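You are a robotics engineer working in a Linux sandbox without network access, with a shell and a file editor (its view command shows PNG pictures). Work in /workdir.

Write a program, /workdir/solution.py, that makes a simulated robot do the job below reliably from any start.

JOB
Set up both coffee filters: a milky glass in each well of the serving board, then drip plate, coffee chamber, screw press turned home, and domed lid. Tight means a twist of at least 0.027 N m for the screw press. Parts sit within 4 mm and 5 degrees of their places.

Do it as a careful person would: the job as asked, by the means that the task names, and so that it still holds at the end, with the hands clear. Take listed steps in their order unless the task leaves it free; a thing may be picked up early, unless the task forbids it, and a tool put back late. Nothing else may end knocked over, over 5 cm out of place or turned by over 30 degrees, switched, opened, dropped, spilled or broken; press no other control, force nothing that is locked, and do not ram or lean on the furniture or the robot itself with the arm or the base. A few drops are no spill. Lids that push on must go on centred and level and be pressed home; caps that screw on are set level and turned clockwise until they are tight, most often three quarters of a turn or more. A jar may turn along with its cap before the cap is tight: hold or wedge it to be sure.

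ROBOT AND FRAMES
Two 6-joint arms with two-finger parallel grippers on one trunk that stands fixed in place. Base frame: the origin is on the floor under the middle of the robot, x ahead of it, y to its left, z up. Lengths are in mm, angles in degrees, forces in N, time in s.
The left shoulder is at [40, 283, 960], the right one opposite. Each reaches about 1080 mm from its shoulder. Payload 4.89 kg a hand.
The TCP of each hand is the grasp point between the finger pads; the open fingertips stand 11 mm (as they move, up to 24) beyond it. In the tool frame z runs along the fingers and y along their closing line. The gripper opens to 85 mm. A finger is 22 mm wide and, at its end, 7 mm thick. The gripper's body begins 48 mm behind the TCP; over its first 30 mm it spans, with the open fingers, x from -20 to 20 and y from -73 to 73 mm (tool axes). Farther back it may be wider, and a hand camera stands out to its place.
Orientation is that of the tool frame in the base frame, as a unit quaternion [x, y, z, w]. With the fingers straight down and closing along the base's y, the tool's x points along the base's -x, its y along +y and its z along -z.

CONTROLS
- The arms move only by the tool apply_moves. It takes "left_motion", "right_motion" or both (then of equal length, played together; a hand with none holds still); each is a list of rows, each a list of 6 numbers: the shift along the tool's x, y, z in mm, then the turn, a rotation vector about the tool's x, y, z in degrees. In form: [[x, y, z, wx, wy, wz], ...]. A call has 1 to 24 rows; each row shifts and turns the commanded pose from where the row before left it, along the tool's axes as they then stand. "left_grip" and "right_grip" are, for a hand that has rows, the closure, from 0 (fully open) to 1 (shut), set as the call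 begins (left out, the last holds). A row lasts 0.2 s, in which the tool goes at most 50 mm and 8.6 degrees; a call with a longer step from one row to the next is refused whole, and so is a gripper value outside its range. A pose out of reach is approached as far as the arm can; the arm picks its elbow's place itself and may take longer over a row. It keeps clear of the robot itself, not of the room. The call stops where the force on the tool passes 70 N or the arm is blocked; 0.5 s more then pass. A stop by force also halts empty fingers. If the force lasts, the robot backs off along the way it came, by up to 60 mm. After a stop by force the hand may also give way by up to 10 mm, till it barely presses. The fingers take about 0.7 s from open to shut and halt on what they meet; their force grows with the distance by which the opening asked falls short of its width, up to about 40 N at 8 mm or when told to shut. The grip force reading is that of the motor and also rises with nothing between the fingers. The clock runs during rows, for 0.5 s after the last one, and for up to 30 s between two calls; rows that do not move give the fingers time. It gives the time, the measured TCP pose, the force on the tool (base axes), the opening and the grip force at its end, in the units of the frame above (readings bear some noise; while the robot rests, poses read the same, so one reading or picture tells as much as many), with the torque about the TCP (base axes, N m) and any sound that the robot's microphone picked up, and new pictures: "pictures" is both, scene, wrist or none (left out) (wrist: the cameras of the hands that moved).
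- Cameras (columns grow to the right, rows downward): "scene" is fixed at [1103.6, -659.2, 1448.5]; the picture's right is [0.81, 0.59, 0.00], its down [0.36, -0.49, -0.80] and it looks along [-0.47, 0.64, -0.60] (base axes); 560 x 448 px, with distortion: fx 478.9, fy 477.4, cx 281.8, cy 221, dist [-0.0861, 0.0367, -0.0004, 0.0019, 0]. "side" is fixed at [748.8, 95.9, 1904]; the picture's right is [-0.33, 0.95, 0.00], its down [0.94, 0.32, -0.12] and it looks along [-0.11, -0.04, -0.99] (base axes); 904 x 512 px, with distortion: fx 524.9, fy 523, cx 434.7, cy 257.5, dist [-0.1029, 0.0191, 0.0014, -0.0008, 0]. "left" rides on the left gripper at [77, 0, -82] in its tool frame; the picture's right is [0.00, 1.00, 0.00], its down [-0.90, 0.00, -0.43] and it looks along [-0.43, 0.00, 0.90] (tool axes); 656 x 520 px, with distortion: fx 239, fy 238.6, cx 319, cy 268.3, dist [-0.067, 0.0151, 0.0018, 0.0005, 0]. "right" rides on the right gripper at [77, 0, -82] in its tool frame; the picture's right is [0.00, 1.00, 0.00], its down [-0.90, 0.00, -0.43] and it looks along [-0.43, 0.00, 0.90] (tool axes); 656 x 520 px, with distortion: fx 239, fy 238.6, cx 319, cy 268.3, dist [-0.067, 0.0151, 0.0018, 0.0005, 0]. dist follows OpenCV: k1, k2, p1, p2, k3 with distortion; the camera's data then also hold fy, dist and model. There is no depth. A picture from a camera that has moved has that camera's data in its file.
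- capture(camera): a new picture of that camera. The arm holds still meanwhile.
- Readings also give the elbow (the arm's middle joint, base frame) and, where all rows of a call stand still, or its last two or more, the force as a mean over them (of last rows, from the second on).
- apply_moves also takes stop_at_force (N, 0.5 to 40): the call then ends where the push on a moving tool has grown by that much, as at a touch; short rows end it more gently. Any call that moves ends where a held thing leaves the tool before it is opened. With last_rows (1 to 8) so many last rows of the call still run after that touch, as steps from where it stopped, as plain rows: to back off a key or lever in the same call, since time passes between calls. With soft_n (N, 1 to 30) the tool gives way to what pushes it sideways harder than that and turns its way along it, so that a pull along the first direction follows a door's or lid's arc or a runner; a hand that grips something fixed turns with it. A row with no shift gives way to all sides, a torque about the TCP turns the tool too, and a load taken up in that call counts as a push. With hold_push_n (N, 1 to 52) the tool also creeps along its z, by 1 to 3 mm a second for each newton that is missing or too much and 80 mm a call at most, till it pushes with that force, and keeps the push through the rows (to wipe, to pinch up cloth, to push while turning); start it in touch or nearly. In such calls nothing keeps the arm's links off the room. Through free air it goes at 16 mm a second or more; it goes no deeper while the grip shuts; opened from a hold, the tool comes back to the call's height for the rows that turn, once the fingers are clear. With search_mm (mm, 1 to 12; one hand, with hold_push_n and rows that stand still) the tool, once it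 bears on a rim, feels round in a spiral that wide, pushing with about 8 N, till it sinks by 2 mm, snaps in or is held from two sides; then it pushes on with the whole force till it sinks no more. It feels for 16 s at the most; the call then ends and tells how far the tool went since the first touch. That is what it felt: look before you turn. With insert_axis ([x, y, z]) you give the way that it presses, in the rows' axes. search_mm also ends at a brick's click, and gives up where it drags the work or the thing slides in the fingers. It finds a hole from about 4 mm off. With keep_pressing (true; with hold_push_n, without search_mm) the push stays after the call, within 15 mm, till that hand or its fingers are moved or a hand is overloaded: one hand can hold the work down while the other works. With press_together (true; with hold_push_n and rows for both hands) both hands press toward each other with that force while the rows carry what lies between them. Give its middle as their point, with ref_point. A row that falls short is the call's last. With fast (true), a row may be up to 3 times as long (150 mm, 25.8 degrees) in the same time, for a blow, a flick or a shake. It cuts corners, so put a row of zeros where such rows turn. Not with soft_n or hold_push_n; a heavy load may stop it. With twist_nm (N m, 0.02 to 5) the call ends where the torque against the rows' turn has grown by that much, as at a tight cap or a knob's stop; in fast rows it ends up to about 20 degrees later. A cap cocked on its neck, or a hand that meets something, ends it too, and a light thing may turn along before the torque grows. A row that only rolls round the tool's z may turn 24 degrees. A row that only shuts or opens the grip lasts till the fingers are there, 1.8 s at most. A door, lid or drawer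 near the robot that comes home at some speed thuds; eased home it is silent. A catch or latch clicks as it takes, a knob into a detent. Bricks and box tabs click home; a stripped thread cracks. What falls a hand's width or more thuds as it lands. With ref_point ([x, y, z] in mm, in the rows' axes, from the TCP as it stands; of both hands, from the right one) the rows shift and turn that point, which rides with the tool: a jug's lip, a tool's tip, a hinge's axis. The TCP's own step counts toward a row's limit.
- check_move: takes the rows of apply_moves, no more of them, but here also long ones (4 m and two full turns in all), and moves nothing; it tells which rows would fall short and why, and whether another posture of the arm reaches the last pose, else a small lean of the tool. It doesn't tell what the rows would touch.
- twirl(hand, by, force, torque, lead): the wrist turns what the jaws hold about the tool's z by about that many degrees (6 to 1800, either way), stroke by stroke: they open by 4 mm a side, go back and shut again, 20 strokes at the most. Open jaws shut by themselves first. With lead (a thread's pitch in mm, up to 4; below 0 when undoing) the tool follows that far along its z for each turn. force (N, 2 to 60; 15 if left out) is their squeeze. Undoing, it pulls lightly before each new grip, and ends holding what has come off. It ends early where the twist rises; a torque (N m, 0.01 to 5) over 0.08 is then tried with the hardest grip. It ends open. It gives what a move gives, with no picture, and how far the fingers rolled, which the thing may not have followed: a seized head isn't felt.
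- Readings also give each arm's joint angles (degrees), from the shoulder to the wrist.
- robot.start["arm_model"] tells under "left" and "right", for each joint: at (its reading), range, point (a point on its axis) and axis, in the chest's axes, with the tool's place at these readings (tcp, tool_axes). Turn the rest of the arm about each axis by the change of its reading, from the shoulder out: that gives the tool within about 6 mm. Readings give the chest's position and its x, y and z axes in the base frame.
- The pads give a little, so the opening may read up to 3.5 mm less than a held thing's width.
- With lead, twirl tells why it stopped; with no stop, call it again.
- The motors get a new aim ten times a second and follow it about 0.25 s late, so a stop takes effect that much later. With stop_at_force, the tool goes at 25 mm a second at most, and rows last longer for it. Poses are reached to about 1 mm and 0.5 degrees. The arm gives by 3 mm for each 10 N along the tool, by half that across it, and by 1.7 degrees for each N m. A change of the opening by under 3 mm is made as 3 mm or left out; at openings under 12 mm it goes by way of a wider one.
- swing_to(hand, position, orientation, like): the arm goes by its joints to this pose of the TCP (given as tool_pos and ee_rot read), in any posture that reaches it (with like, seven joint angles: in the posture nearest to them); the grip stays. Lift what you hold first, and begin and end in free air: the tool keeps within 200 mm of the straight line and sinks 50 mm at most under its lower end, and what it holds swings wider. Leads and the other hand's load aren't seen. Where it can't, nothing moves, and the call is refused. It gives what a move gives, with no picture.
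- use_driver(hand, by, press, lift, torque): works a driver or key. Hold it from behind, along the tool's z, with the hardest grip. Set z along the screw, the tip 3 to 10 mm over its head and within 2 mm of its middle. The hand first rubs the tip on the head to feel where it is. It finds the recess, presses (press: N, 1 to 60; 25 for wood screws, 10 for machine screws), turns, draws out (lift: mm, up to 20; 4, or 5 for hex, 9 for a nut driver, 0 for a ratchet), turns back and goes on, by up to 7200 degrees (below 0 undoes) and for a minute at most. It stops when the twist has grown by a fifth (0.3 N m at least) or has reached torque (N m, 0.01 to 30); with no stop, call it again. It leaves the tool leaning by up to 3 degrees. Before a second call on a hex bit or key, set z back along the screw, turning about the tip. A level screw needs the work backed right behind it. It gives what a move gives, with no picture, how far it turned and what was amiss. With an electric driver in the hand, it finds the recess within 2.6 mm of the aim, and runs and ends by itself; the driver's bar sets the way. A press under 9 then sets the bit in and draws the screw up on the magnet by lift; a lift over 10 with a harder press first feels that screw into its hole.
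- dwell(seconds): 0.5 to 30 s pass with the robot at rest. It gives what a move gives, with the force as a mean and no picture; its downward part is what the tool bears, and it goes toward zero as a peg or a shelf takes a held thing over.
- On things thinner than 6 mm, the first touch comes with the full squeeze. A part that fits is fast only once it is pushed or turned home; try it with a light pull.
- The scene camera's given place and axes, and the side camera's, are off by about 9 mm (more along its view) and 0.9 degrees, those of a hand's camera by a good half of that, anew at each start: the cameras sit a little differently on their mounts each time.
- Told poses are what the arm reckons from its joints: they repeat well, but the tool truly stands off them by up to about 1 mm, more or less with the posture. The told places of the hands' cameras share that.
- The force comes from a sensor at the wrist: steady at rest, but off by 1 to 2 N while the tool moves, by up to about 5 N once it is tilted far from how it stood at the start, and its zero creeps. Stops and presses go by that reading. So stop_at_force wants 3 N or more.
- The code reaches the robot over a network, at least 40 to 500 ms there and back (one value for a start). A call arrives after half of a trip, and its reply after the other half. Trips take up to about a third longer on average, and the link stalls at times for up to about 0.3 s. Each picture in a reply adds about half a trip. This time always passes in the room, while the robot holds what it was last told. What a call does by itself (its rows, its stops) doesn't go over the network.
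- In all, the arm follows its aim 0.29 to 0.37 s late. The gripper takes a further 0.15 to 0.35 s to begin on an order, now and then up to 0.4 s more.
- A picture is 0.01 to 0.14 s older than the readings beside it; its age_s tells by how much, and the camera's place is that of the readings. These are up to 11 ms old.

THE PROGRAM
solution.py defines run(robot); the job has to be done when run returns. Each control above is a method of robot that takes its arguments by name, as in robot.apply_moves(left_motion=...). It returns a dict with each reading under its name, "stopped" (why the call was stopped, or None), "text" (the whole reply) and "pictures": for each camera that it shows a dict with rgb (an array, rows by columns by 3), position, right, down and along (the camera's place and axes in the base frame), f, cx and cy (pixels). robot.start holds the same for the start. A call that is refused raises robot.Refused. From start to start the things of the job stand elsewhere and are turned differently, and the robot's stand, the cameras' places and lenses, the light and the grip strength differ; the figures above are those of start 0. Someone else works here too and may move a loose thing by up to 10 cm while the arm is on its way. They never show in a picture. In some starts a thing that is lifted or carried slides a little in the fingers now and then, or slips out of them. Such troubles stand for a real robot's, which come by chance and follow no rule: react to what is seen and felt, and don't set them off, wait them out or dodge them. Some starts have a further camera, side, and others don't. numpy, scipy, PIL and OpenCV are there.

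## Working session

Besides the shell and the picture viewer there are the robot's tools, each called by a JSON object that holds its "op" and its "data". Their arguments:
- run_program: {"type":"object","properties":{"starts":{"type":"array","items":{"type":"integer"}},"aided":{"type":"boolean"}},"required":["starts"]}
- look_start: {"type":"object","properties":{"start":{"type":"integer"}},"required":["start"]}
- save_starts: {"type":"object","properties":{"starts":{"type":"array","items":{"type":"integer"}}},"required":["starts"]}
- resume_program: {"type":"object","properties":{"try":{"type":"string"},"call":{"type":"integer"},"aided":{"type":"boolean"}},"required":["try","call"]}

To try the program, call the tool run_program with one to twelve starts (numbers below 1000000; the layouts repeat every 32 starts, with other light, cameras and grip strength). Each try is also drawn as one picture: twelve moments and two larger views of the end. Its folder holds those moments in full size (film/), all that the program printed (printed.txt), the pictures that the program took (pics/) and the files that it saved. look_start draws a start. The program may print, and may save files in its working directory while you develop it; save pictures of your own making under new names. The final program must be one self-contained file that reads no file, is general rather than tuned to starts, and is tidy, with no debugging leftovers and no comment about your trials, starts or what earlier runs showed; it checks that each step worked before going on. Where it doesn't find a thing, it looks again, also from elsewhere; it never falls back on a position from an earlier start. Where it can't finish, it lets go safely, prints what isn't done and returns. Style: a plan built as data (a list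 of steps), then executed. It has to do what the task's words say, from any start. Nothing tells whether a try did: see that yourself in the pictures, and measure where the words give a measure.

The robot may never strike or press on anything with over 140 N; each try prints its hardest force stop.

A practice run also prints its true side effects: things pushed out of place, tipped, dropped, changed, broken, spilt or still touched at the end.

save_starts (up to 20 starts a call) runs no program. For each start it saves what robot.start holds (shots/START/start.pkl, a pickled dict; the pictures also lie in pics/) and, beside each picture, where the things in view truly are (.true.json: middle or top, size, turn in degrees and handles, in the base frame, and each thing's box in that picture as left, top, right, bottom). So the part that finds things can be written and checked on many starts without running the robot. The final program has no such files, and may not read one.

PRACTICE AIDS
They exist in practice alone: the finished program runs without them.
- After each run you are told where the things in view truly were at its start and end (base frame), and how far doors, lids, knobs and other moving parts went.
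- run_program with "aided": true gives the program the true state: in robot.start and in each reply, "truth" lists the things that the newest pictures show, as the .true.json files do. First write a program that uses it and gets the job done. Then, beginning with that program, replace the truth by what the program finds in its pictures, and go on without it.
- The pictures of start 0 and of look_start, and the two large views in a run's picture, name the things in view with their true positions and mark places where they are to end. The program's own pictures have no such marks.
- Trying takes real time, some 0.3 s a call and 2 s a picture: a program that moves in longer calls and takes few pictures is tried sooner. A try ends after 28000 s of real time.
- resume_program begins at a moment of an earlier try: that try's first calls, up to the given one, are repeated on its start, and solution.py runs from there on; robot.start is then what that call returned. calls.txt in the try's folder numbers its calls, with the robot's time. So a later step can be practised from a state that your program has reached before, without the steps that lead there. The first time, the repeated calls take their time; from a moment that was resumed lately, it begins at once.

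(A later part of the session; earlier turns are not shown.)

```bash
cd /workdir; wc -l src/*.py; cat mk.sh; cat src/a_core.py
```

```text
  397 src/a_core.py
  219 src/b_view.py
  289 src/c_find.py
  266 src/d_grip.py
  466 src/e_job.py
 1637 total
#!/bin/sh
cd /workdir
cat src/a_core.py src/b_view.py src/c_find.py src/d_grip.py src/e_job.py > /tmp/m.py
if [ "$1" = final ]; then cp /tmp/m.py solution.py; else cat /tmp/m.py dev/trace.py $1 > solution.py; fi
python3 -c "import ast;ast.parse(open('/workdir/solution.py').read())"
"""Sets up two drip coffee filters on a serving board.

Lengths are in mm, angles in degrees, forces in N. A hand's pose is the array
[x, y, z, yaw, lean]: the TCP, the turn about the vertical, and the lean about the closing line.
"""
import functools
import itertools
from dataclasses import dataclass, field, replace

import cv2
import numpy as np
from scipy.ndimage import label, maximum_filter
from scipy.optimize import least_squares
from scipy.spatial import Delaunay
from scipy.spatial.transform import Rotation

UP = np.array([0.0, 0.0, 1.0])
FULL_OPENING = 85.0
NO_LOAD = np.zeros((0, 4))


class Unfinished(Exception):
    """A step cannot be completed."""


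class Slipped(Unfinished):
    """A carried part is no longer held as it was."""


# ---------------------------------------------------------------- the things

@dataclass(frozen=True)
class Kind:
    """A round part. Heights count from its foot."""
    name: str
    radius: float
    height: float
    width: float = 0      # between the pads when it is held
    opening: float = 0    # of the jaws on the way to it
    hold: float = 0       # height of the grip
    bite: float = 0       # length of pad below the grip
    floor: float = 0      # the fingertips stay above this height
    max_lean: float = 0
    rise: float = 0       # its foot above the foot of what it is set on
    lip: float = 0        # how far above its seat it stands when it rests on the rim around that
    max_tilt: float = 0   # at which it may come to rest after a fall


BOARD_LENGTH, BOARD_WIDTH, BOARD_HEIGHT, WELL_SPACING = 210.0, 94.0, 17.0, 116.0
WELL = Kind("well", 28.5, BOARD_HEIGHT)
GLASS = Kind("milky glass", 31, 85, 61, 85, 82, 24, 40, 50, 8.0, 9, 100)
PLATE = Kind("drip plate", 39.5, 19, 78, 85, 13, 8, 4.5, 45, 79.0, 6, 50)
CHAMBER = Kind("coffee chamber", 30, 60, 60.5, 85, 49, 13, 28, 55, 8.0, 11, 105)
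PRESS = Kind("screw press", 25, 47, 16, 40, 40, 10, 27, 30, 26.5, 34, 125)
LID = Kind("domed lid", 34, 37, 16.5, 40, 31, 5, 26, 30, 54.0, 6, 145)
KINDS = (GLASS, PLATE, CHAMBER, PRESS, LID)
GOES_ON = {GLASS: WELL, PLATE: GLASS, CHAMBER: PLATE, PRESS: CHAMBER, LID: CHAMBER}
HOME_RISE = 22.0    # the foot of a press that is turned home, above that of its chamber


@dataclass(eq=False)
class Part:
    kind: Kind
    foot: np.ndarray
    up: np.ndarray = field(default_factory=UP.copy)

    def middle(self):
        return self.foot + self.kind.height / 2 * self.up

    def tilt(self):
        return np.degrees(np.arctan2(np.hypot(*self.up[:2]), self.up[2]))

    def bounds(self):
        """The upright cylinder around it: x, y, radius and top."""
        (x, y, z), half, sideways = self.middle(), self.kind.height / 2, np.hypot(*self.up[:2])
        return x, y, self.kind.radius + half * sideways, z + half * abs(self.up[2]) + self.kind.radius * sideways

    def upright_foot(self):
        """The foot that it would have if it were set upright about the place of its grip."""
        return self.foot + self.kind.hold * (self.up - UP)


@dataclass
class World:
    """What is known of the counter and of what stands on it."""
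    top: float = 0.0
    loose: list = field(default_factory=list)
    stacks: list = field(default_factory=list)    # for each well, its parts by kind
    clutter: np.ndarray = field(default_factory=lambda: np.zeros((0, 4)))
    places: list = field(default_factory=list)    # where the parts stood at first

    def wells(self):
        return np.array([stack[WELL].foot for stack in self.stacks])

    def parts(self, without=()):
        stacked = [stack[kind] for stack in self.stacks for kind in KINDS if kind in stack]
        return [part for part in self.loose + stacked if part not in without]

    def things(self, without=()):
        """What stands on counter and board, as upright cylinders: rows of x, y, radius and top."""
        return np.vstack([np.reshape([part.bounds() for part in self.parts(without)], (-1, 4)), self.clutter])

    def board(self):
        """The board, as such cylinders."""
        if not self.stacks:
            return np.zeros((0, 4))
        first, second = self.wells()
        along = (second - first) / np.linalg.norm(second - first)
        discs = [(a, 23.5, 26) for a in np.linspace(0, 81.5, 4)] + [(97, 39, 10)]
        centres = {(a * forth, b * left, radius) for a, b, radius in discs for forth in (-1, 1) for left in (-1, 1)}
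        return np.array([[*((first + second) / 2 + a * along + b * np.cross(UP, along))[:2], radius,
                          self.top + BOARD_HEIGHT] for a, b, radius in centres])

    def obstacles(self, without=()):
        return np.vstack([self.things(without), self.board()])

    def around(self, part):
        """The obstacles to a hand that takes a part: all but the part and the stack that it stands on."""
        beneath = [stack for stack in self.stacks if np.linalg.norm((stack[WELL].foot - part.foot)[:2]) < 15]
        return self.obstacles([part] + [other for stack in beneath for other in stack.values()])


# ---------------------------------------------------------------- the hand's shape

def wrap(angle):
    return (angle + 180.0) % 360.0 - 180.0


def tool_axes(pose):
    """The tool's axes as columns, for one pose or for an array of them."""
    yaw, lean = np.radians(pose[..., 3]), np.radians(pose[..., 4])
    ahead = np.stack([np.cos(yaw), np.sin(yaw), 0 * yaw], -1)
    cos, sin = np.cos(lean)[..., None], np.sin(lean)[..., None]
    return np.stack([-cos * ahead - sin * UP, np.cross(UP, ahead), sin * ahead - cos * UP], -1)


def raised(pose, height):
    return pose + np.array([0, 0, height, 0, 0])


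def fingertip(opening):
    """How far the fingertips stand beyond the TCP; the fingers swing on links 57 mm long."""
    return np.sqrt(57.15 ** 2 - (opening / 2 - 5.7) ** 2) - 32.7


def hand_balls(opening):
    """The hand as balls in the tool frame: rows of x, y, z and radius."""
    half, tip = opening / 2, fingertip(opening)
    finger = [(7, half + 4, tip - 4, 4), (5, half + 7, tip - 13, 7), (5, half + 7, tip - 27, 7),
              (8, half + 19, tip - 47, 12), (8, half / 2 + 38, tip - 68, 12), (8, 56, tip - 92, 12)]
    balls = [(sx * x, sy * y, z, r) for x, y, z, r in finger for sx in (-1, 1) for sy in (-1, 1)]
    balls += [(0, 0, -75, 27), (0, 0, -120, 42), (0, 0, -165, 42), (0, 0, -210, 48),
              (-42, 0, -98, 24), (55, 0, -110, 14), (84, 0, -98, 23)]
    return np.array(balls, float)


def grip_offset(kind, lean):
    """The TCP of a hand at yaw 0 that holds a part, seen from the part's foot."""
    axes = tool_axes(np.array([0, 0, 0, 0, lean], float))
    on_pad = np.array([5 * np.sin(np.radians(lean)) * (kind.bite < 12), 0, fingertip(kind.width) - kind.bite])
    offset = kind.hold * UP - axes @ on_pad
    lowest = offset[2] + min(axes[2] @ [x, 0, fingertip(kind.width)] for x in (-11, 11))
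    return offset + max(0.0, kind.floor - lowest) * UP


def load_balls(kind, offset, lean):
    """A held part as balls in the tool frame."""
    centres = np.vstack([ring(radius, height, count)[0] for height in np.linspace(10, kind.height - 9, 5)
                         for radius, count in ((kind.radius - 9, 12), (kind.radius / 2 - 7, 4))])
    return np.c_[(centres - offset) @ tool_axes(np.array([0, 0, 0, 0, lean], float)), np.full(len(centres), 10)]


def hand_at(foot, offset, yaw, lean):
    """The poses that put a part's foot at a place; the arguments may be arrays."""
    yaw, lean = np.broadcast_arrays(np.asarray(yaw, float), lean)
    cos, sin = np.cos(np.radians(yaw)), np.sin(np.radians(yaw))
    x, y, z = np.moveaxis(offset, -1, 0)
    return np.stack([foot[0] + cos * x - sin * y, foot[1] + sin * x + cos * y, foot[2] + z + 0 * yaw, yaw, lean], -1)


# ---------------------------------------------------------------- an arm

class Arm:
    """One arm: its reach, its moves and its camera."""

    def __init__(self, robot, side, world):
        self.robot, self.side, self.world = robot, side, world
        self.reply = robot.start
        model = robot.start["arm_model"][side]
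        points, axes = np.array(model["point"]), np.array(model["axis"])
        link = lambda a, b: np.linalg.norm(np.cross(points[b] - points[a], axes[1]))
        neck = (points[6] - points[5]) @ axes[5]
        self.base = points[0] + robot.start["chest position"]
        self.span = link(1, 3) + link(3, 4)
        self.sideways = (points[5] - points[0]) @ axes[1]
        self.neck = abs(neck)
        self.length = np.linalg.norm(model["tcp"] - points[5] - neck * axes[5])
        self.roll_limit = model["range"][6][1] - 8
        self.sightings = []
        self.camera_place = self.camera_axes = self.reading_error = self.aim = self.wells = None
        self.camera_error = np.zeros(6)
        self.load = NO_LOAD
        self.settled_view()

    def read(self, name):
        return self.reply[f"{self.side}_{name}"]

    def told_frame(self):
        return np.array(self.read("tool_pos"), float), Rotation.from_quat(self.read("ee_rot")).as_matrix()

    def take_reading(self):
        """Takes the measured pose as the one that the next rows start from."""
        place, axes = self.told_frame()
        self.aim = place - self.reading_error, axes

    @property
    def pose(self):
        place, axes = self.aim
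        yaw = np.degrees(np.arctan2(-axes[0, 1], axes[1, 1]))
        pose = np.array([*place, yaw, np.degrees(np.arctan2(-axes[2, 0], -axes[2, 2]))])
        return self.unwound(pose)

    def well_below(self, place):
        """The point on the nearest well's axis, as this arm sees it, that is level with a place."""
        return np.r_[min(self.wells, key=lambda well: np.linalg.norm(well - place))[:2], place[2]]

    def heading(self, place):
        away = place[..., :2] - self.base[:2]
        distance = np.linalg.norm(away, axis=-1)
        return np.degrees(np.arctan2(away[..., 1], away[..., 0]) - np.arcsin(self.sideways / distance))

    def unwound(self, pose):
        """The same pose, with the yaw that the wrist gets to without passing its stop."""
        pose = np.array(pose, float)
        heading = self.heading(pose)
        pose[..., 3] = heading + wrap(pose[..., 3] - heading)
        return pose

    def wrist(self, pose):
        """The two corners of the wrist, the arm's spare length, and the roll of the last joint."""
        axes = tool_axes(pose)
        outer = pose[..., :3] - self.length * axes[..., 2]
        heading = np.radians(self.heading(outer))
        across = np.stack([-np.sin(heading), np.cos(heading), 0 * heading], -1)
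        ahead = np.cross(axes[..., 2], across)
        ahead /= np.linalg.norm(ahead, axis=-1, keepdims=True)
        inner = outer - self.neck * ahead - self.sideways * across
        spare = self.span - np.linalg.norm(inner - self.base, axis=-1)
        roll = np.arctan2(-np.sum(axes[..., 1] * ahead, -1), np.sum(axes[..., 1] * np.cross(ahead, axes[..., 2]), -1))
        return outer, inner, spare, np.degrees(roll)

    def spare(self, pose):
        """The arm's spare length at a pose; below zero it is out of reach."""
        _, _, spare, roll = self.wrist(pose)
        return np.where(abs(roll) > self.roll_limit, -1000.0, spare)

    def within_reach(self, pose, spare=2.0):
        """The pose, drawn toward the shoulder as far as it is out of reach."""
        pose = np.array(pose, float)
        for _ in range(4):
            inward = self.base[:2] - pose[..., :2]
            short = np.maximum(0, spare - self.wrist(pose)[2])[..., None]
            pose[..., :2] += 1.05 * short * inward / np.linalg.norm(inward, axis=-1, keepdims=True)
        return pose

    def balls(self, poses, opening, load):
        """Centres and radii of the balls that enclose wrist, hand and load at each pose."""
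        shape = np.vstack([hand_balls(opening), load])
        centres = poses[:, None, :3] + np.einsum("nij,bj->nbi", tool_axes(poses), shape[:, :3])
        outer, inner, _, _ = self.wrist(poses)
        joints = np.stack([outer, (outer + inner) / 2, inner, 0.85 * inner + 0.15 * self.base], 1)
        return np.concatenate([centres, joints], 1), np.r_[shape[:, 3], 62, 70, 62, 50]

    def clearance(self, poses, opening, obstacles, load=NO_LOAD):
        """The gap between the hand and the nearest obstacle at each pose."""
        centres, radii = self.balls(poses, opening, load)
        gap = np.min((centres[..., 2] - radii - self.world.top)[:, radii > 10], axis=1)
        for x, y, radius, top in obstacles:
            aside = np.hypot(centres[..., 0] - x, centres[..., 1] - y) - radius
            above = centres[..., 2] - top
            distance = np.hypot(np.maximum(aside, 0), np.maximum(above, 0)) + np.minimum(np.maximum(aside, above), 0)
            gap = np.minimum(gap, np.min(distance - radii, axis=1))
        return gap

    def overhead(self, poses, opening, margin=14.0):
        """The poses, each raised until hand and load pass over all that is known."""
        poses = self.within_reach(poses)
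        centres, radii = self.balls(poses, opening, self.load)
        lift = np.zeros(len(poses))
        for x, y, radius, top in self.world.obstacles():
            over = np.hypot(centres[..., 0] - x, centres[..., 1] - y) < radius + radii + margin
            lift = np.maximum(lift, np.max(over * (top + margin + radii - centres[..., 2]), axis=1))
        poses[:, 2] += lift
        return poses

    def route(self, start, goal, opening):
        """Poses from start to goal, straight in plan and as high as the obstacles ask."""
        start, goal = self.unwound(start), self.unwound(goal)
        count = int(max(np.linalg.norm((goal - start)[:2]) / 8, np.max(abs(goal - start)[3:]) / 4)) + 2
        poses = self.overhead(np.linspace(start, goal, count), opening)
        poses[:, 2] = np.minimum(np.maximum.accumulate(poses[:, 2]), np.maximum.accumulate(poses[::-1, 2])[::-1])
        return self.within_reach(np.vstack([np.linspace(start, poses[0], 5), poses, np.linspace(poses[-1], goal, 5)]))

    def call(self, rows, opening=None, look=False, **options):
        """Plays rows; returns why the call was stopped, or None."""
        if opening is not None:
            options[f"{self.side}_grip"] = float(np.clip(1 - opening / FULL_OPENING, 0, 1))
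        if look:
            options["pictures"] = "wrist"
        self.reply = self.robot.apply_moves(**{f"{self.side}_motion": rows}, **options)
        return self.reply["stopped"]

    def follow(self, poses, look=False, **options):
        """Moves through poses, one row each; returns why the move was stopped, or None."""
        frames = [(pose[:3].copy(), tool_axes(pose)) for pose in poses]
        frames += frames[-1:] * (2 if look else 0)
        while frames:
            batch, frames, rows = frames[:24], frames[24:], []
            for place, axes in batch:
                turn = Rotation.from_matrix(self.aim[1].T @ axes).as_rotvec(degrees=True)
                rows.append(np.r_[self.aim[1].T @ (place - self.aim[0]), turn].tolist())
                self.aim = place, axes
            stopped = self.call(rows, look=look and not frames, **options)
            astray = np.linalg.norm(self.told_frame()[0] - self.aim[0]) > 8
            if stopped or (astray and abs(self.read("contact_force")[2]) < 4):
                self.take_reading()
            if stopped:
                return stopped
        return None

    def glide(self, path, pace=40.0, **options):
        """Moves along a path at up to pace mm a row, slower at its ends and corners."""
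        path = np.vstack([self.pose, path])
        steps = np.diff(path, axis=0)
        rows = np.maximum(np.linalg.norm(steps[:, :3], axis=1) / pace, np.linalg.norm(steps[:, 3:], axis=1) / 7.5)
        if pace > 15:
            rows = np.maximum(rows, abs(steps[:, 2]) / 25)
        clock = np.r_[0, np.cumsum(rows + 1e-9)]
        ticks = np.linspace(0, clock[-1], int(np.ceil(clock[-1] + 1e-6)) + 1)
        if pace > 15 and clock[-1] > 1:
            ticks = np.r_[0, ticks[1] / 3, ticks[1:-1], clock[-1] - ticks[1] / 3, clock[-1]]
        poses = np.stack([np.interp(ticks[1:], clock, column) for column in path.T], -1)
        return self.follow(poses, **options)

    def travel(self, goal, opening=None, rise=0.0, **options):
        """Rises, and goes to a pose over everything that stands in the way."""
        path = self.route(raised(self.pose, rise), goal, max(self.read("grip_width"), opening or 0))
        return self.glide(path, 30.0 if len(self.load) else 45.0, opening=opening, **options)

    def grip(self, opening, look=False):
        self.call([[0.0] * 6], opening=opening, look=look)
        return self.read("grip_width")

    def view(self):
        """The hand camera's picture from the last call, or else a new one."""
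        picture = (self.reply.get("pictures") or {}).get(self.side)
        if picture is None:
            picture = self.robot.capture(camera=self.side)["pictures"][self.side]
        view = View(picture, self.camera_error)
        self.learn_mount(view)
        axes = view.told_axes @ self.camera_axes.T
        view.hand = view.told_place - axes @ self.camera_place, axes
        view.cover(hand_balls(self.read("grip_width")))
        return view

    def learn_mount(self, view):
        """Fits the camera's told place on the hand, and the readings' offset from it, to all views so far."""
        place, axes = self.told_frame()
        self.sightings.append((np.c_[axes, -np.eye(3)], view.told_place - place, axes.T @ view.told_axes))
        slopes, offsets, turns = zip(*self.sightings)
        solution = np.linalg.lstsq(np.vstack([*slopes, 0.2 * np.eye(6)[3:]]), np.r_[np.ravel(offsets), 0, 0, 0], None)
        self.camera_place, self.reading_error = np.split(solution[0], 2)
        self.camera_axes = orthonormal(np.mean(turns, axis=0))

    def settled_view(self):
        """A view in free air, where the camera's place tells the hand's pose better than the readings do."""
        view = self.view()
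        self.aim = view.hand
        return view

    def look_from(self, pose, **options):
        stopped = self.travel(pose, look=True, **options)
        if stopped:
            raise (Slipped if len(self.load) else Unfinished)(f"the {self.side} arm was stopped: {stopped}")
        return self.settled_view()

    def look_at(self, target, turn, lean, distance):
        """A view of a point, along a line that passes the fingers."""
        pose = np.array([0, 0, 0, self.heading(target) + turn, lean], float)
        pose[:3] = target - tool_axes(pose) @ (self.camera_place + distance * np.array([-0.2, 0, 0.98]))
        return self.look_from(self.overhead(self.within_reach(pose[None], 12), FULL_OPENING)[0], opening=FULL_OPENING)


def orthonormal(matrix):
    left, _, right = np.linalg.svd(matrix)
    return left @ right
```

```bash
cd /workdir; cat src/e_job.py
```

```text
# ---------------------------------------------------------------- the steps

TRIES = 6
FALLEN = 12.0      # the tilt from which a part has to be stood up before it is taken
TALLEST = 105.0    # of the things on the counter
BOARD_GAZES = ((0, 15, 240), (90, 0, 240), (160, -30, 260), (-90, 0, 240))    # turn, lean and distance
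SURVEYS = (((-430, 70), (-300, -70), (-170, 70), (170, -70), (300, 70), (430, -70)),    # along and across the board
           ((-560, 0), (-380, -170), (-120, -170), (120, -170), (380, -170), (560, 0), (380, 170), (0, 170), (-380, 170)))
NUDGES = ((0, 0), (0, 0), (0, 0), (1.5, 0), (-1.5, 0), (0, 1.5), (0, -1.5))
TIGHT_TWIST = 0.075    # N m


class Job:
    """The steps of the plan. Each checks its own result, and raises Unfinished where it cannot get there."""

    def __init__(self, robot):
        self.robot, self.world = robot, World()
        self.arms = [Arm(robot, side, self.world) for side in ("left", "right")]
        self.shoulders = np.array([arm.base for arm in self.arms])
        self.high_up = max(arm.pose[2] for arm in self.arms)
        self.board = self.hold = None
        self.views, self.spots = [], []

    def nearest_arm(self, place):
        return min(self.arms, key=lambda arm: np.linalg.norm((arm.base - place)[:2]))

    def park(self, arm):
        goal = np.array([arm.base[0] + 370, 0.9 * arm.base[1], self.high_up, 0, 0])
        if np.linalg.norm(arm.pose[:3] - goal[:3]) > 10:
            arm.travel(goal)

    def make_way(self, arm):
        for other in self.arms:
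            if other is not arm:
                self.park(other)
        return arm

    # ---- the board and the parts

    def overviews(self):
        """Views of the whole workplace: those of the start, then new ones with the hands elsewhere."""
        fixed = {name: picture for name, picture in self.robot.start["pictures"].items() if name in ("scene", "side")}
        yield [View(picture, np.zeros(6)) for picture in fixed.values()]
        for arm, ahead, aside in itertools.product(self.arms, (450, 700), (0.9, 0.3)):
            view = self.make_way(arm).look_from(np.array([ahead, aside * arm.base[1], self.high_up, 0, 10]))
            yield [view] + [View(self.robot.capture(camera=name)["pictures"][name], np.zeros(6)) for name in fixed]

    def take_board(self, board):
        """Notes the board. Until the parts are found, all the counter counts as covered with tall things."""
        self.board, self.world.top = board, board[2]
        self.world.stacks = [{WELL: Part(WELL, well)} for well in wells_of(board)]
        self.world.clutter = np.array([[*board[:2], 3000, board[2] + TALLEST]])

    def find_board(self):
        for views in self.overviews():
            for guess in board_guesses(views, self.shoulders)[:2]:
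                target = np.r_[guess[:2], max(guess[2], self.high_up - 400)]
                view = self.make_way(self.nearest_arm(target)).look_at(target, 0, 15, 360)
                for closer in board_guesses([view] + views, self.shoulders)[:2]:
                    board, support = fit_board([view], closer)
                    if support > 0.4:
                        return self.take_board(board)
        raise Unfinished("it does not show in any picture")

    def survey(self, arm, spots):
        """Views of those of some spots, given along and across the board, that lie on an arm's side."""
        along = np.subtract(*self.world.wells()[::-1]) / WELL_SPACING
        targets = [self.board[:3] + a * along + b * np.cross(UP, along) for a, b in spots]
        targets = [np.r_[max(x, arm.base[0] + 240), y, z] for x, y, z in targets]
        targets = [target for target in targets if self.nearest_arm(target) is arm]
        self.spots += targets
        leans = [np.clip((np.linalg.norm(arm.base - target) - 800) / 6, 0, 20) for target in targets]
        return [self.make_way(arm).look_at(target, 0, lean, 310) for target, lean in zip(targets, leans)]

    def calibrate_cameras(self):
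        """Each hand views the board from all sides, which tells how its camera truly sits."""
        boards = []
        for arm in sorted(self.arms, key=lambda arm: np.linalg.norm((arm.base - self.board[:3])[:2])):
            views = []
            for further in (0, 50):
                views += [self.make_way(arm).look_at(self.board[:3], turn + further / 2, lean, distance + further)
                          for turn, lean, distance in BOARD_GAZES]
                guess = [*board_guesses(views, self.shoulders), self.board][0]
                views += [] if further else self.survey(arm, SURVEYS[0])
                arm.camera_error[:] = 0
                board, support = fit_board(views, self.board if further else guess, arm.camera_error)
                if support > 0.7:
                    break
            else:
                raise Unfinished(f"the board does not show clearly to the {arm.side} camera")
            arm.wells = wells_of(board)
            self.views += views
            boards.append(board)
        self.take_board(np.r_[np.mean(boards, axis=0)[:3], boards[0][3]])

    def on_counter(self, views, low, high):
        """The parts that stand on the counter within a rectangle."""
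        return [part for part in find_parts(views, low, high, self.world.top)
                if np.min(np.linalg.norm(self.world.wells() - part.foot, axis=1)) > 45]

    def take_stock(self):
        for spots in ((), *SURVEYS[1:]):
            self.views += [view for arm in self.arms for view in self.survey(arm, spots)]
            low, high = np.min(self.spots, axis=0)[:2] - 170, np.max(self.spots, axis=0)[:2] + 170
            parts = self.on_counter(self.views, low, high)
            missing = [kind.name for kind in KINDS if sum(part.kind is kind for part in parts) < 2]
            if not missing:
                break
        else:
            raise Unfinished("fewer than two show of: " + ", ".join(missing))
        self.world.loose = [part for kind in KINDS for part in [p for p in parts if p.kind is kind][:2]]
        self.world.places = [part.foot for part in self.world.loose]
        self.world.clutter = np.reshape([part.bounds() for part in parts if part not in self.world.loose], (-1, 4))
        rims = find_rims(self.views, low - 70, high + 70, self.world.top, self.world.obstacles())
        self.world.clutter = np.vstack([self.world.clutter, rims])
        self.views.clear()

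    def notice(self, views, middle, reach):
        """Notes where the loose parts near a place stand now, and returns those that show."""
        found, seen = self.on_counter(views, middle[:2] - reach, middle[:2] + reach), []
        pairs = [(new, old) for new in found for old in self.world.loose if new.kind is old.kind]
        for new, old in sorted(pairs, key=lambda pair: gap_between(*pair)):
            moved = np.linalg.norm(new.foot - old.foot)
            if new in found and old not in seen and moved < reach:
                old.foot = new.foot if moved > 10 else old.foot
                found.remove(new)
                seen.append(old)
        return seen

    def confirm(self, part, guess):
        """Looks closely at a part's supposed pose. Tells whether it is there, and if so notes the pose."""
        arm = self.make_way(self.nearest_arm(guess.foot))
        found, support = fit_any_way([arm.look_at(guess.middle(), turn, 10, 220) for turn in (-35, 35)], guess)
        if support > 0.5:
            level = found.tilt() < 4 and abs(found.foot[2] - self.world.top) < 4
            part.foot, part.up = (np.r_[found.middle()[:2], self.world.top], UP) if level else (found.foot, found.up)
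        return support > 0.5

    def search(self, part):
        """Looks from several sides for a part that is not where it was; it may have fallen over."""
        kind, top = part.kind, self.world.top
        last = np.r_[part.middle()[:2], top]
        seats = [Part(kind, stack[GOES_ON[kind]].foot + kind.rise * UP) for stack in self.world.stacks
                 if np.linalg.norm(stack[WELL].foot - last) < 150]
        for middle in (last, *last + ring(220, 0, 6)[0]):
            arm = self.make_way(self.nearest_arm(middle))
            views = [arm.look_at(np.r_[max(spot[0], arm.base[0] + 240), spot[1:]], 0, 10, 300)
                     for spot in middle + ring(70, 0, 4)[0]]
            self.notice(views, middle, 170)
            guesses = itertools.chain(seats, fallen_guesses(views, kind, middle, 150, (top, top + BOARD_HEIGHT)))
            if any(self.confirm(part, guess) for guess in find_fallen(views, guesses, self.world.parts([part]))):
                return
        raise Unfinished(f"the {kind.name} is not to be found")

    def stand_up(self, part, shunned):
        """Takes a fallen part by its body, turns it and lets it down on a free spot; then looks how it stands."""
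        way = best_turnover(self.arms, part, shunned)
        arm, opening = self.make_way(way.arm), body_opening(part.kind)
        shunned.append(way.take)
        arm.look_from(raised(way.take, TURNOVER_LIFT), opening=opening)
        arm.glide([way.take], 5, stop_at_force=4)
        if arm.pose[2] - way.take[2] < 5 and abs(arm.grip(0) - BODY_GRIPS[part.kind][1]) < 7:
            self.world.loose.remove(part)
            arm.load = way.load
            if not arm.travel(raised(way.put, TURNOVER_LIFT), rise=TURNOVER_LIFT):
                arm.glide([raised(way.put, 25)], 12)
            arm.glide([raised(arm.pose, way.put[2] - 5 - arm.pose[2])], 3, stop_at_force=4)
            part.foot, part.up = np.r_[arm.pose[:2], self.world.top], UP
            self.world.loose.append(part)
            arm.load = NO_LOAD
        arm.grip(opening)
        self.withdraw(arm, TURNOVER_LIFT)
        self.search(part)

    # ---- taking a part

    def choose_part(self, kind, well):
        """Of the loose parts of a kind, the one whose way to this well leaves the best way for the other."""
        def cost(part, stack):
            return best_grip(self.arms, part, stack).cost + 0.03 * np.linalg.norm(part.foot - stack[WELL].foot)

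        stacks = [self.world.stacks[well], self.world.stacks[1 - well]]
        orders = itertools.permutations(part for part in self.world.loose if part.kind is kind)
        return min(orders, key=lambda order: sum(map(cost, order, stacks)))[0]

    @staticmethod
    def still_there(part, view, reach=6.0):
        """Whether a view shows a part near its place; if so, that is measured anew."""
        foot = find_again([view], part.kind, part.foot, reach)
        if foot is not None:
            part.foot = foot
        return foot is not None

    def locate(self, part, view, reach=6.0):
        """The same for a part that is to be taken: off the counter it may stand askew."""
        askew = find_askew(view, part) if part.foot[2] > self.world.top + 3 else None
        if askew:
            part.foot, part.up = askew
        return bool(askew) or self.still_there(part, view, reach)

    def reach_for(self, grip, wary):
        """Brings the open fingers round a part, looking at it on the way. Tells whether they got there.

        The fingers hide much of it at last, so only a wary hand turns back when it does not show between them.
        """
        arm, part, kind = self.make_way(grip.arm), grip.part, grip.part.kind
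        hover, planned = hover_height(self.world, part), grip.pose()
        view = arm.look_from(raised(planned, hover), opening=kind.opening)
        seen = self.notice([view], part.foot, 150) if part.foot[2] < self.world.top + 3 else []
        if not self.locate(part, view, 11) and part not in seen:
            self.search(part)
            return False
        room = arm.clearance(grip.pose()[None], kind.opening, self.world.around(part))
        if np.linalg.norm(grip.pose() - planned) > 6 or room < 1 or part.tilt() > FALLEN:
            return False
        arm.glide([raised(grip.pose(), kind.height - kind.floor + 14)], look=True)
        if self.locate(part, arm.settled_view()):
            pose, between = grip.pose(), replace(part)
            if not arm.glide([raised(pose, kind.height - kind.floor + 10), pose], 5, stop_at_force=4, look=True):
                if (self.locate(between, arm.view()) or not wary) and np.linalg.norm(between.foot - part.foot) < 3:
                    return True
        arm.glide([arm.within_reach(raised(arm.pose, grip.pose()[2] + hover - arm.pose[2]))], 20)
        return False

    def pick(self, part, stack):
        shunned = []
        for attempt in range(TRIES):
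            while part.tilt() > FALLEN:
                if len(shunned) == TRIES:
                    raise Unfinished("it has fallen over and does not stay upright")
                self.stand_up(part, shunned)
            grip = best_grip(self.arms, part, stack)
            if grip.cost >= HOPELESS:
                raise Unfinished("no hand has the reach and the room to carry it there")
            if self.reach_for(grip, wary=attempt % 2 == 0):
                if abs(grip.arm.grip(0, look=True) - part.kind.width) < 4:
                    self.hold = Hold(grip, grip.arm.settled_view())
                    self.world.loose.remove(part)
                    return
                grip.arm.grip(part.kind.opening)
        raise Unfinished("the fingers do not get hold of it")

    # ---- setting it down

    def setting_pose(self, stack):
        hold = self.hold
        poses, costs = setting_poses(hold.arm, hold.kind, stack, hold.offset, hold.lean)
        return poses[np.argmin(costs + 0.05 * abs(poses[:, 3] - hold.arm.pose[3]))]

    def sight_seat(self, stack):
        """Carries the load to beside its seat, and measures what it is to be set on."""
        hold, under = self.hold, stack[GOES_ON[self.hold.kind]]
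        poses = sighting_poses(hold.arm, self.setting_pose(stack), under, hold.kind)
        for pose, reach in zip(poses, (6, 6, 20, 40)):
            pose[4] = hold.lean
            rise = max(0, self.world.top + BOARD_HEIGHT + 10 - hold.foot()[2])
            view = hold.arm.look_from(pose, rise=rise)
            hold.follow(view)
            view.cover(hold.arm.load)
            if self.still_there(under, view, reach):
                return
        raise Unfinished(f"the {under.kind.name} is not where it was")

    def lower(self, seat, yaw, wary):
        """Lowers the load until it bears, and tells whether that is in its seat."""
        hold, arm, kind = self.hold, self.hold.arm, self.hold.kind
        above = lambda height: hand_at(seat + height * UP, hold.offset, yaw, hold.lean)
        if hold.support(arm.look_from(above(kind.lip + 12))) < LEAST_SUPPORT and wary:
            return False
        arm.glide([above(kind.lip + 8), above(kind.lip + 4)], 8)
        arm.glide([above(-8)], 2.5, stop_at_force=4)
        hold.make_sure()
        if hold.foot()[2] - seat[2] > kind.lip / 2 + 0.5:
            return False
        if kind in (PRESS, LID):
            arm.glide([above(-14)], 2.5, stop_at_force=12)
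        return True

    def put(self, stack):
        kind = self.hold.kind
        for attempt, nudge in enumerate(NUDGES):
            self.sight_seat(stack)
            seat = stack[GOES_ON[kind]].foot + [*nudge, kind.rise]
            if self.lower(seat, self.setting_pose(stack)[3], wary=attempt == 0):
                self.hold.part.foot, self.hold.part.up = np.r_[self.hold.foot()[:2], seat[2]], UP
                stack[kind] = self.hold.part
                return
        raise Unfinished("it does not go into its seat")

    def release(self):
        """Opens, draws the fingers up past the part, and returns a view of it."""
        arm, kind = self.hold.arm, self.hold.kind
        self.hold, arm.load = None, NO_LOAD
        arm.grip(release_opening(kind))
        return self.withdraw(arm, kind.height - kind.floor + 15)

    @staticmethod
    def withdraw(arm, height):
        clear = raised(arm.pose, height)
        arm.glide(arm.within_reach(np.linspace(arm.pose, clear, 5)), 20)
        arm.glide([arm.within_reach(raised(clear, 15))], 20, opening=FULL_OPENING, look=True)
        return arm.settled_view()

    def sits_well(self, stack, kind, view, leeway):
        """Whether a part shows level and in its place."""
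        part, under = stack[kind], stack[GOES_ON[kind]]
        if kind is PRESS:
            return self.still_there(under, view) and press_height(view, under.foot) < PRESS.rise + 5
        if not self.still_there(part, view):
            return False
        axes = fit_part([view], CONTOURS[kind], part.foot, freedoms=NEARLY_LEVEL)[1]
        return axes[2, 2] > np.cos(np.radians(leeway + 1)) and np.linalg.norm((part.foot - under.foot)[:2]) < leeway

    def recover(self):
        """Lets go of what has slipped, and finds where it went."""
        part = self.hold.part
        part.foot, part.up = np.r_[self.hold.foot()[:2], self.world.top], UP
        self.world.loose.append(part)
        self.release()
        self.search(part)

    def carry_to(self, stack, part):
        for attempt in range(TRIES):
            if part.kind in stack:
                self.world.loose.append(stack.pop(part.kind))
            self.pick(part, stack)
            try:
                self.put(stack)
            except Slipped:
                self.recover()
                continue
            if self.sits_well(stack, part.kind, self.release(), min(3 + 0.5 * attempt, 4)):
                return
        raise Unfinished("it does not stay in its seat")

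    def set_part(self, kind, well):
        self.carry_to(self.world.stacks[well], self.choose_part(kind, well))

    # ---- the screw press

    def turn_until_tight(self, arm, pose, lean, low, high, push):
        """Turns the knob clockwise, stroke by stroke. The push keeps the chamber from turning along.

        Returns whether the twist rose, and rose again at once on a new grip.
        """
        def turn(start, end, depth, **options):
            count = int(np.ceil(abs(end - start) / (8 if lean else 23))) + 1
            return arm.follow([pose(yaw, -depth) for yaw in np.linspace(start, end, count)], **options)

        yaw, depth, turned, resisted = (low + high) / 2, 0.5 * push, 0, False
        for start in itertools.cycle((high, high - min(80, (high - low) / 3))):
            turn(yaw, start, 0)
            if abs(arm.grip(0) - PRESS.width) > 4:
                raise Unfinished("the fingers miss the knob")
            unloaded = arm.read("contact_force")[2]
            for _ in range(3):
                arm.glide([pose(start, -depth)], 4)
                force = arm.read("contact_force")[2] - unloaded
                if abs(force - push) < 1.5:
                    break
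                depth = np.clip(depth + 0.5 * (push - force), 2, 0.9 * push)
            stopped = turn(start, low, depth, twist_nm=TIGHT_TWIST)
            yaw = np.clip(arm.pose[3], low, start)
            arm.glide([pose(yaw, 0)], 5)
            arm.grip(PRESS.width + 9)
            tight, resisted = bool(stopped) and resisted and start - yaw < 60, bool(stopped)
            turned += max(start - yaw, 60)
            if tight or turned > 2700:
                turn(yaw, (low + high) / 2, 0)
                return tight

    def turn_home(self, well):
        stack = self.world.stacks[well]
        chamber = stack[CHAMBER]
        arm, lean, low, high = best_stroke(self.arms, stack)
        middle = (low + high) / 2

        def pose(yaw, height):
            aside = arm.well_below(chamber.foot) - chamber.foot
            axis = chamber.foot + aside * min(1, 2 / (np.linalg.norm(aside) + 1e-6))
            return hand_at(axis + (PRESS.rise - 1.5 + height) * UP, grip_offset(PRESS, lean), yaw, lean)

        view = self.make_way(arm).look_from(pose(middle, 50), opening=FULL_OPENING)
        for push in (12, 16):
            if not self.still_there(chamber, view):
                raise Unfinished("the chamber is not where it was")
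            arm.grip(PRESS.width + 10)
            if arm.glide(arm.within_reach([pose(middle, height) for height in (28, 20, 12, 6, 0)]), 5, stop_at_force=6):
                raise Unfinished("the fingers do not get round the knob")
            tight = self.turn_until_tight(arm, pose, lean, low, high, push)
            view = self.withdraw(arm, 35)
            if tight and self.still_there(chamber, view) and press_height(view, chamber.foot) < HOME_RISE + 2.5:
                stack[PRESS].foot = chamber.foot + HOME_RISE * UP
                return
        raise Unfinished("it does not come tight")

    # ---- the end

    def lid_sits(self, stack):
        lid = stack[LID]
        arm = self.make_way(self.nearest_arm(lid.foot))
        return any(self.sits_well(stack, LID, arm.look_at(lid.foot, turn, 10, 190), 4)
                   and np.linalg.norm(lid.foot - arm.well_below(lid.foot)) < 4 for turn in (0, 40, -40))

    def inspect(self):
        """Looks at the finished filters once more, and sets again a lid that has shifted."""
        for _ in range(3):
            amiss = [stack for stack in self.world.stacks if not self.lid_sits(stack)]
            if not amiss:
                return
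            for stack in amiss:
                self.carry_to(stack, stack[LID])
        raise Unfinished("a lid does not stay in its place")

    def clear_hands(self):
        """Puts back whatever is still held, and takes both hands away."""
        if self.hold:
            arm, back = self.hold.arm, self.hold.part.foot
            poses, costs = rated_poses(arm, back, self.hold.offset, self.hold.lean, 30,
                                       release_opening(self.hold.kind), self.world.obstacles())
            arm.travel(raised(poses[costs.argmin()], 20), rise=10)
            arm.glide([raised(poses[costs.argmin()], -8)], 2.5, stop_at_force=4)
            self.release()
        for arm in self.arms:
            if arm.read("grip_width") < PRESS.width + 5:
                arm.grip(PRESS.width + 10)
            self.park(arm)


# ---------------------------------------------------------------- the plan

@dataclass(frozen=True)
class Step:
    title: str
    action: object
    arguments: tuple = ()


def make_plan():
    plan = [Step("find the serving board", Job.find_board),
            Step("calibrate the hand cameras", Job.calibrate_cameras),
            Step("find the parts", Job.take_stock)]
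    for kind, well in itertools.product(KINDS, (0, 1)):
        plan.append(Step(f"set the {kind.name} of filter {well + 1}", Job.set_part, (kind, well)))
        if kind is PRESS:
            plan.append(Step(f"turn the {kind.name} of filter {well + 1} home", Job.turn_home, (well,)))
    return plan + [Step("inspect both filters", Job.inspect)]


def run(robot):
    job, plan = Job(robot), make_plan()
    for number, step in enumerate(plan):
        try:
            step.action(job, *step.arguments)
        except (Unfinished, robot.Refused) as reason:
            print(f"Could not {step.title}: {reason}.")
            print("Not done: " + "; ".join(left.title for left in plan[number:]) + ".")
            break
    else:
        print("Both filters are set up.")
    try:
        job.clear_hands()
    except robot.Refused as reason:
        print(f"Could not take the hands away: {reason}.")
```

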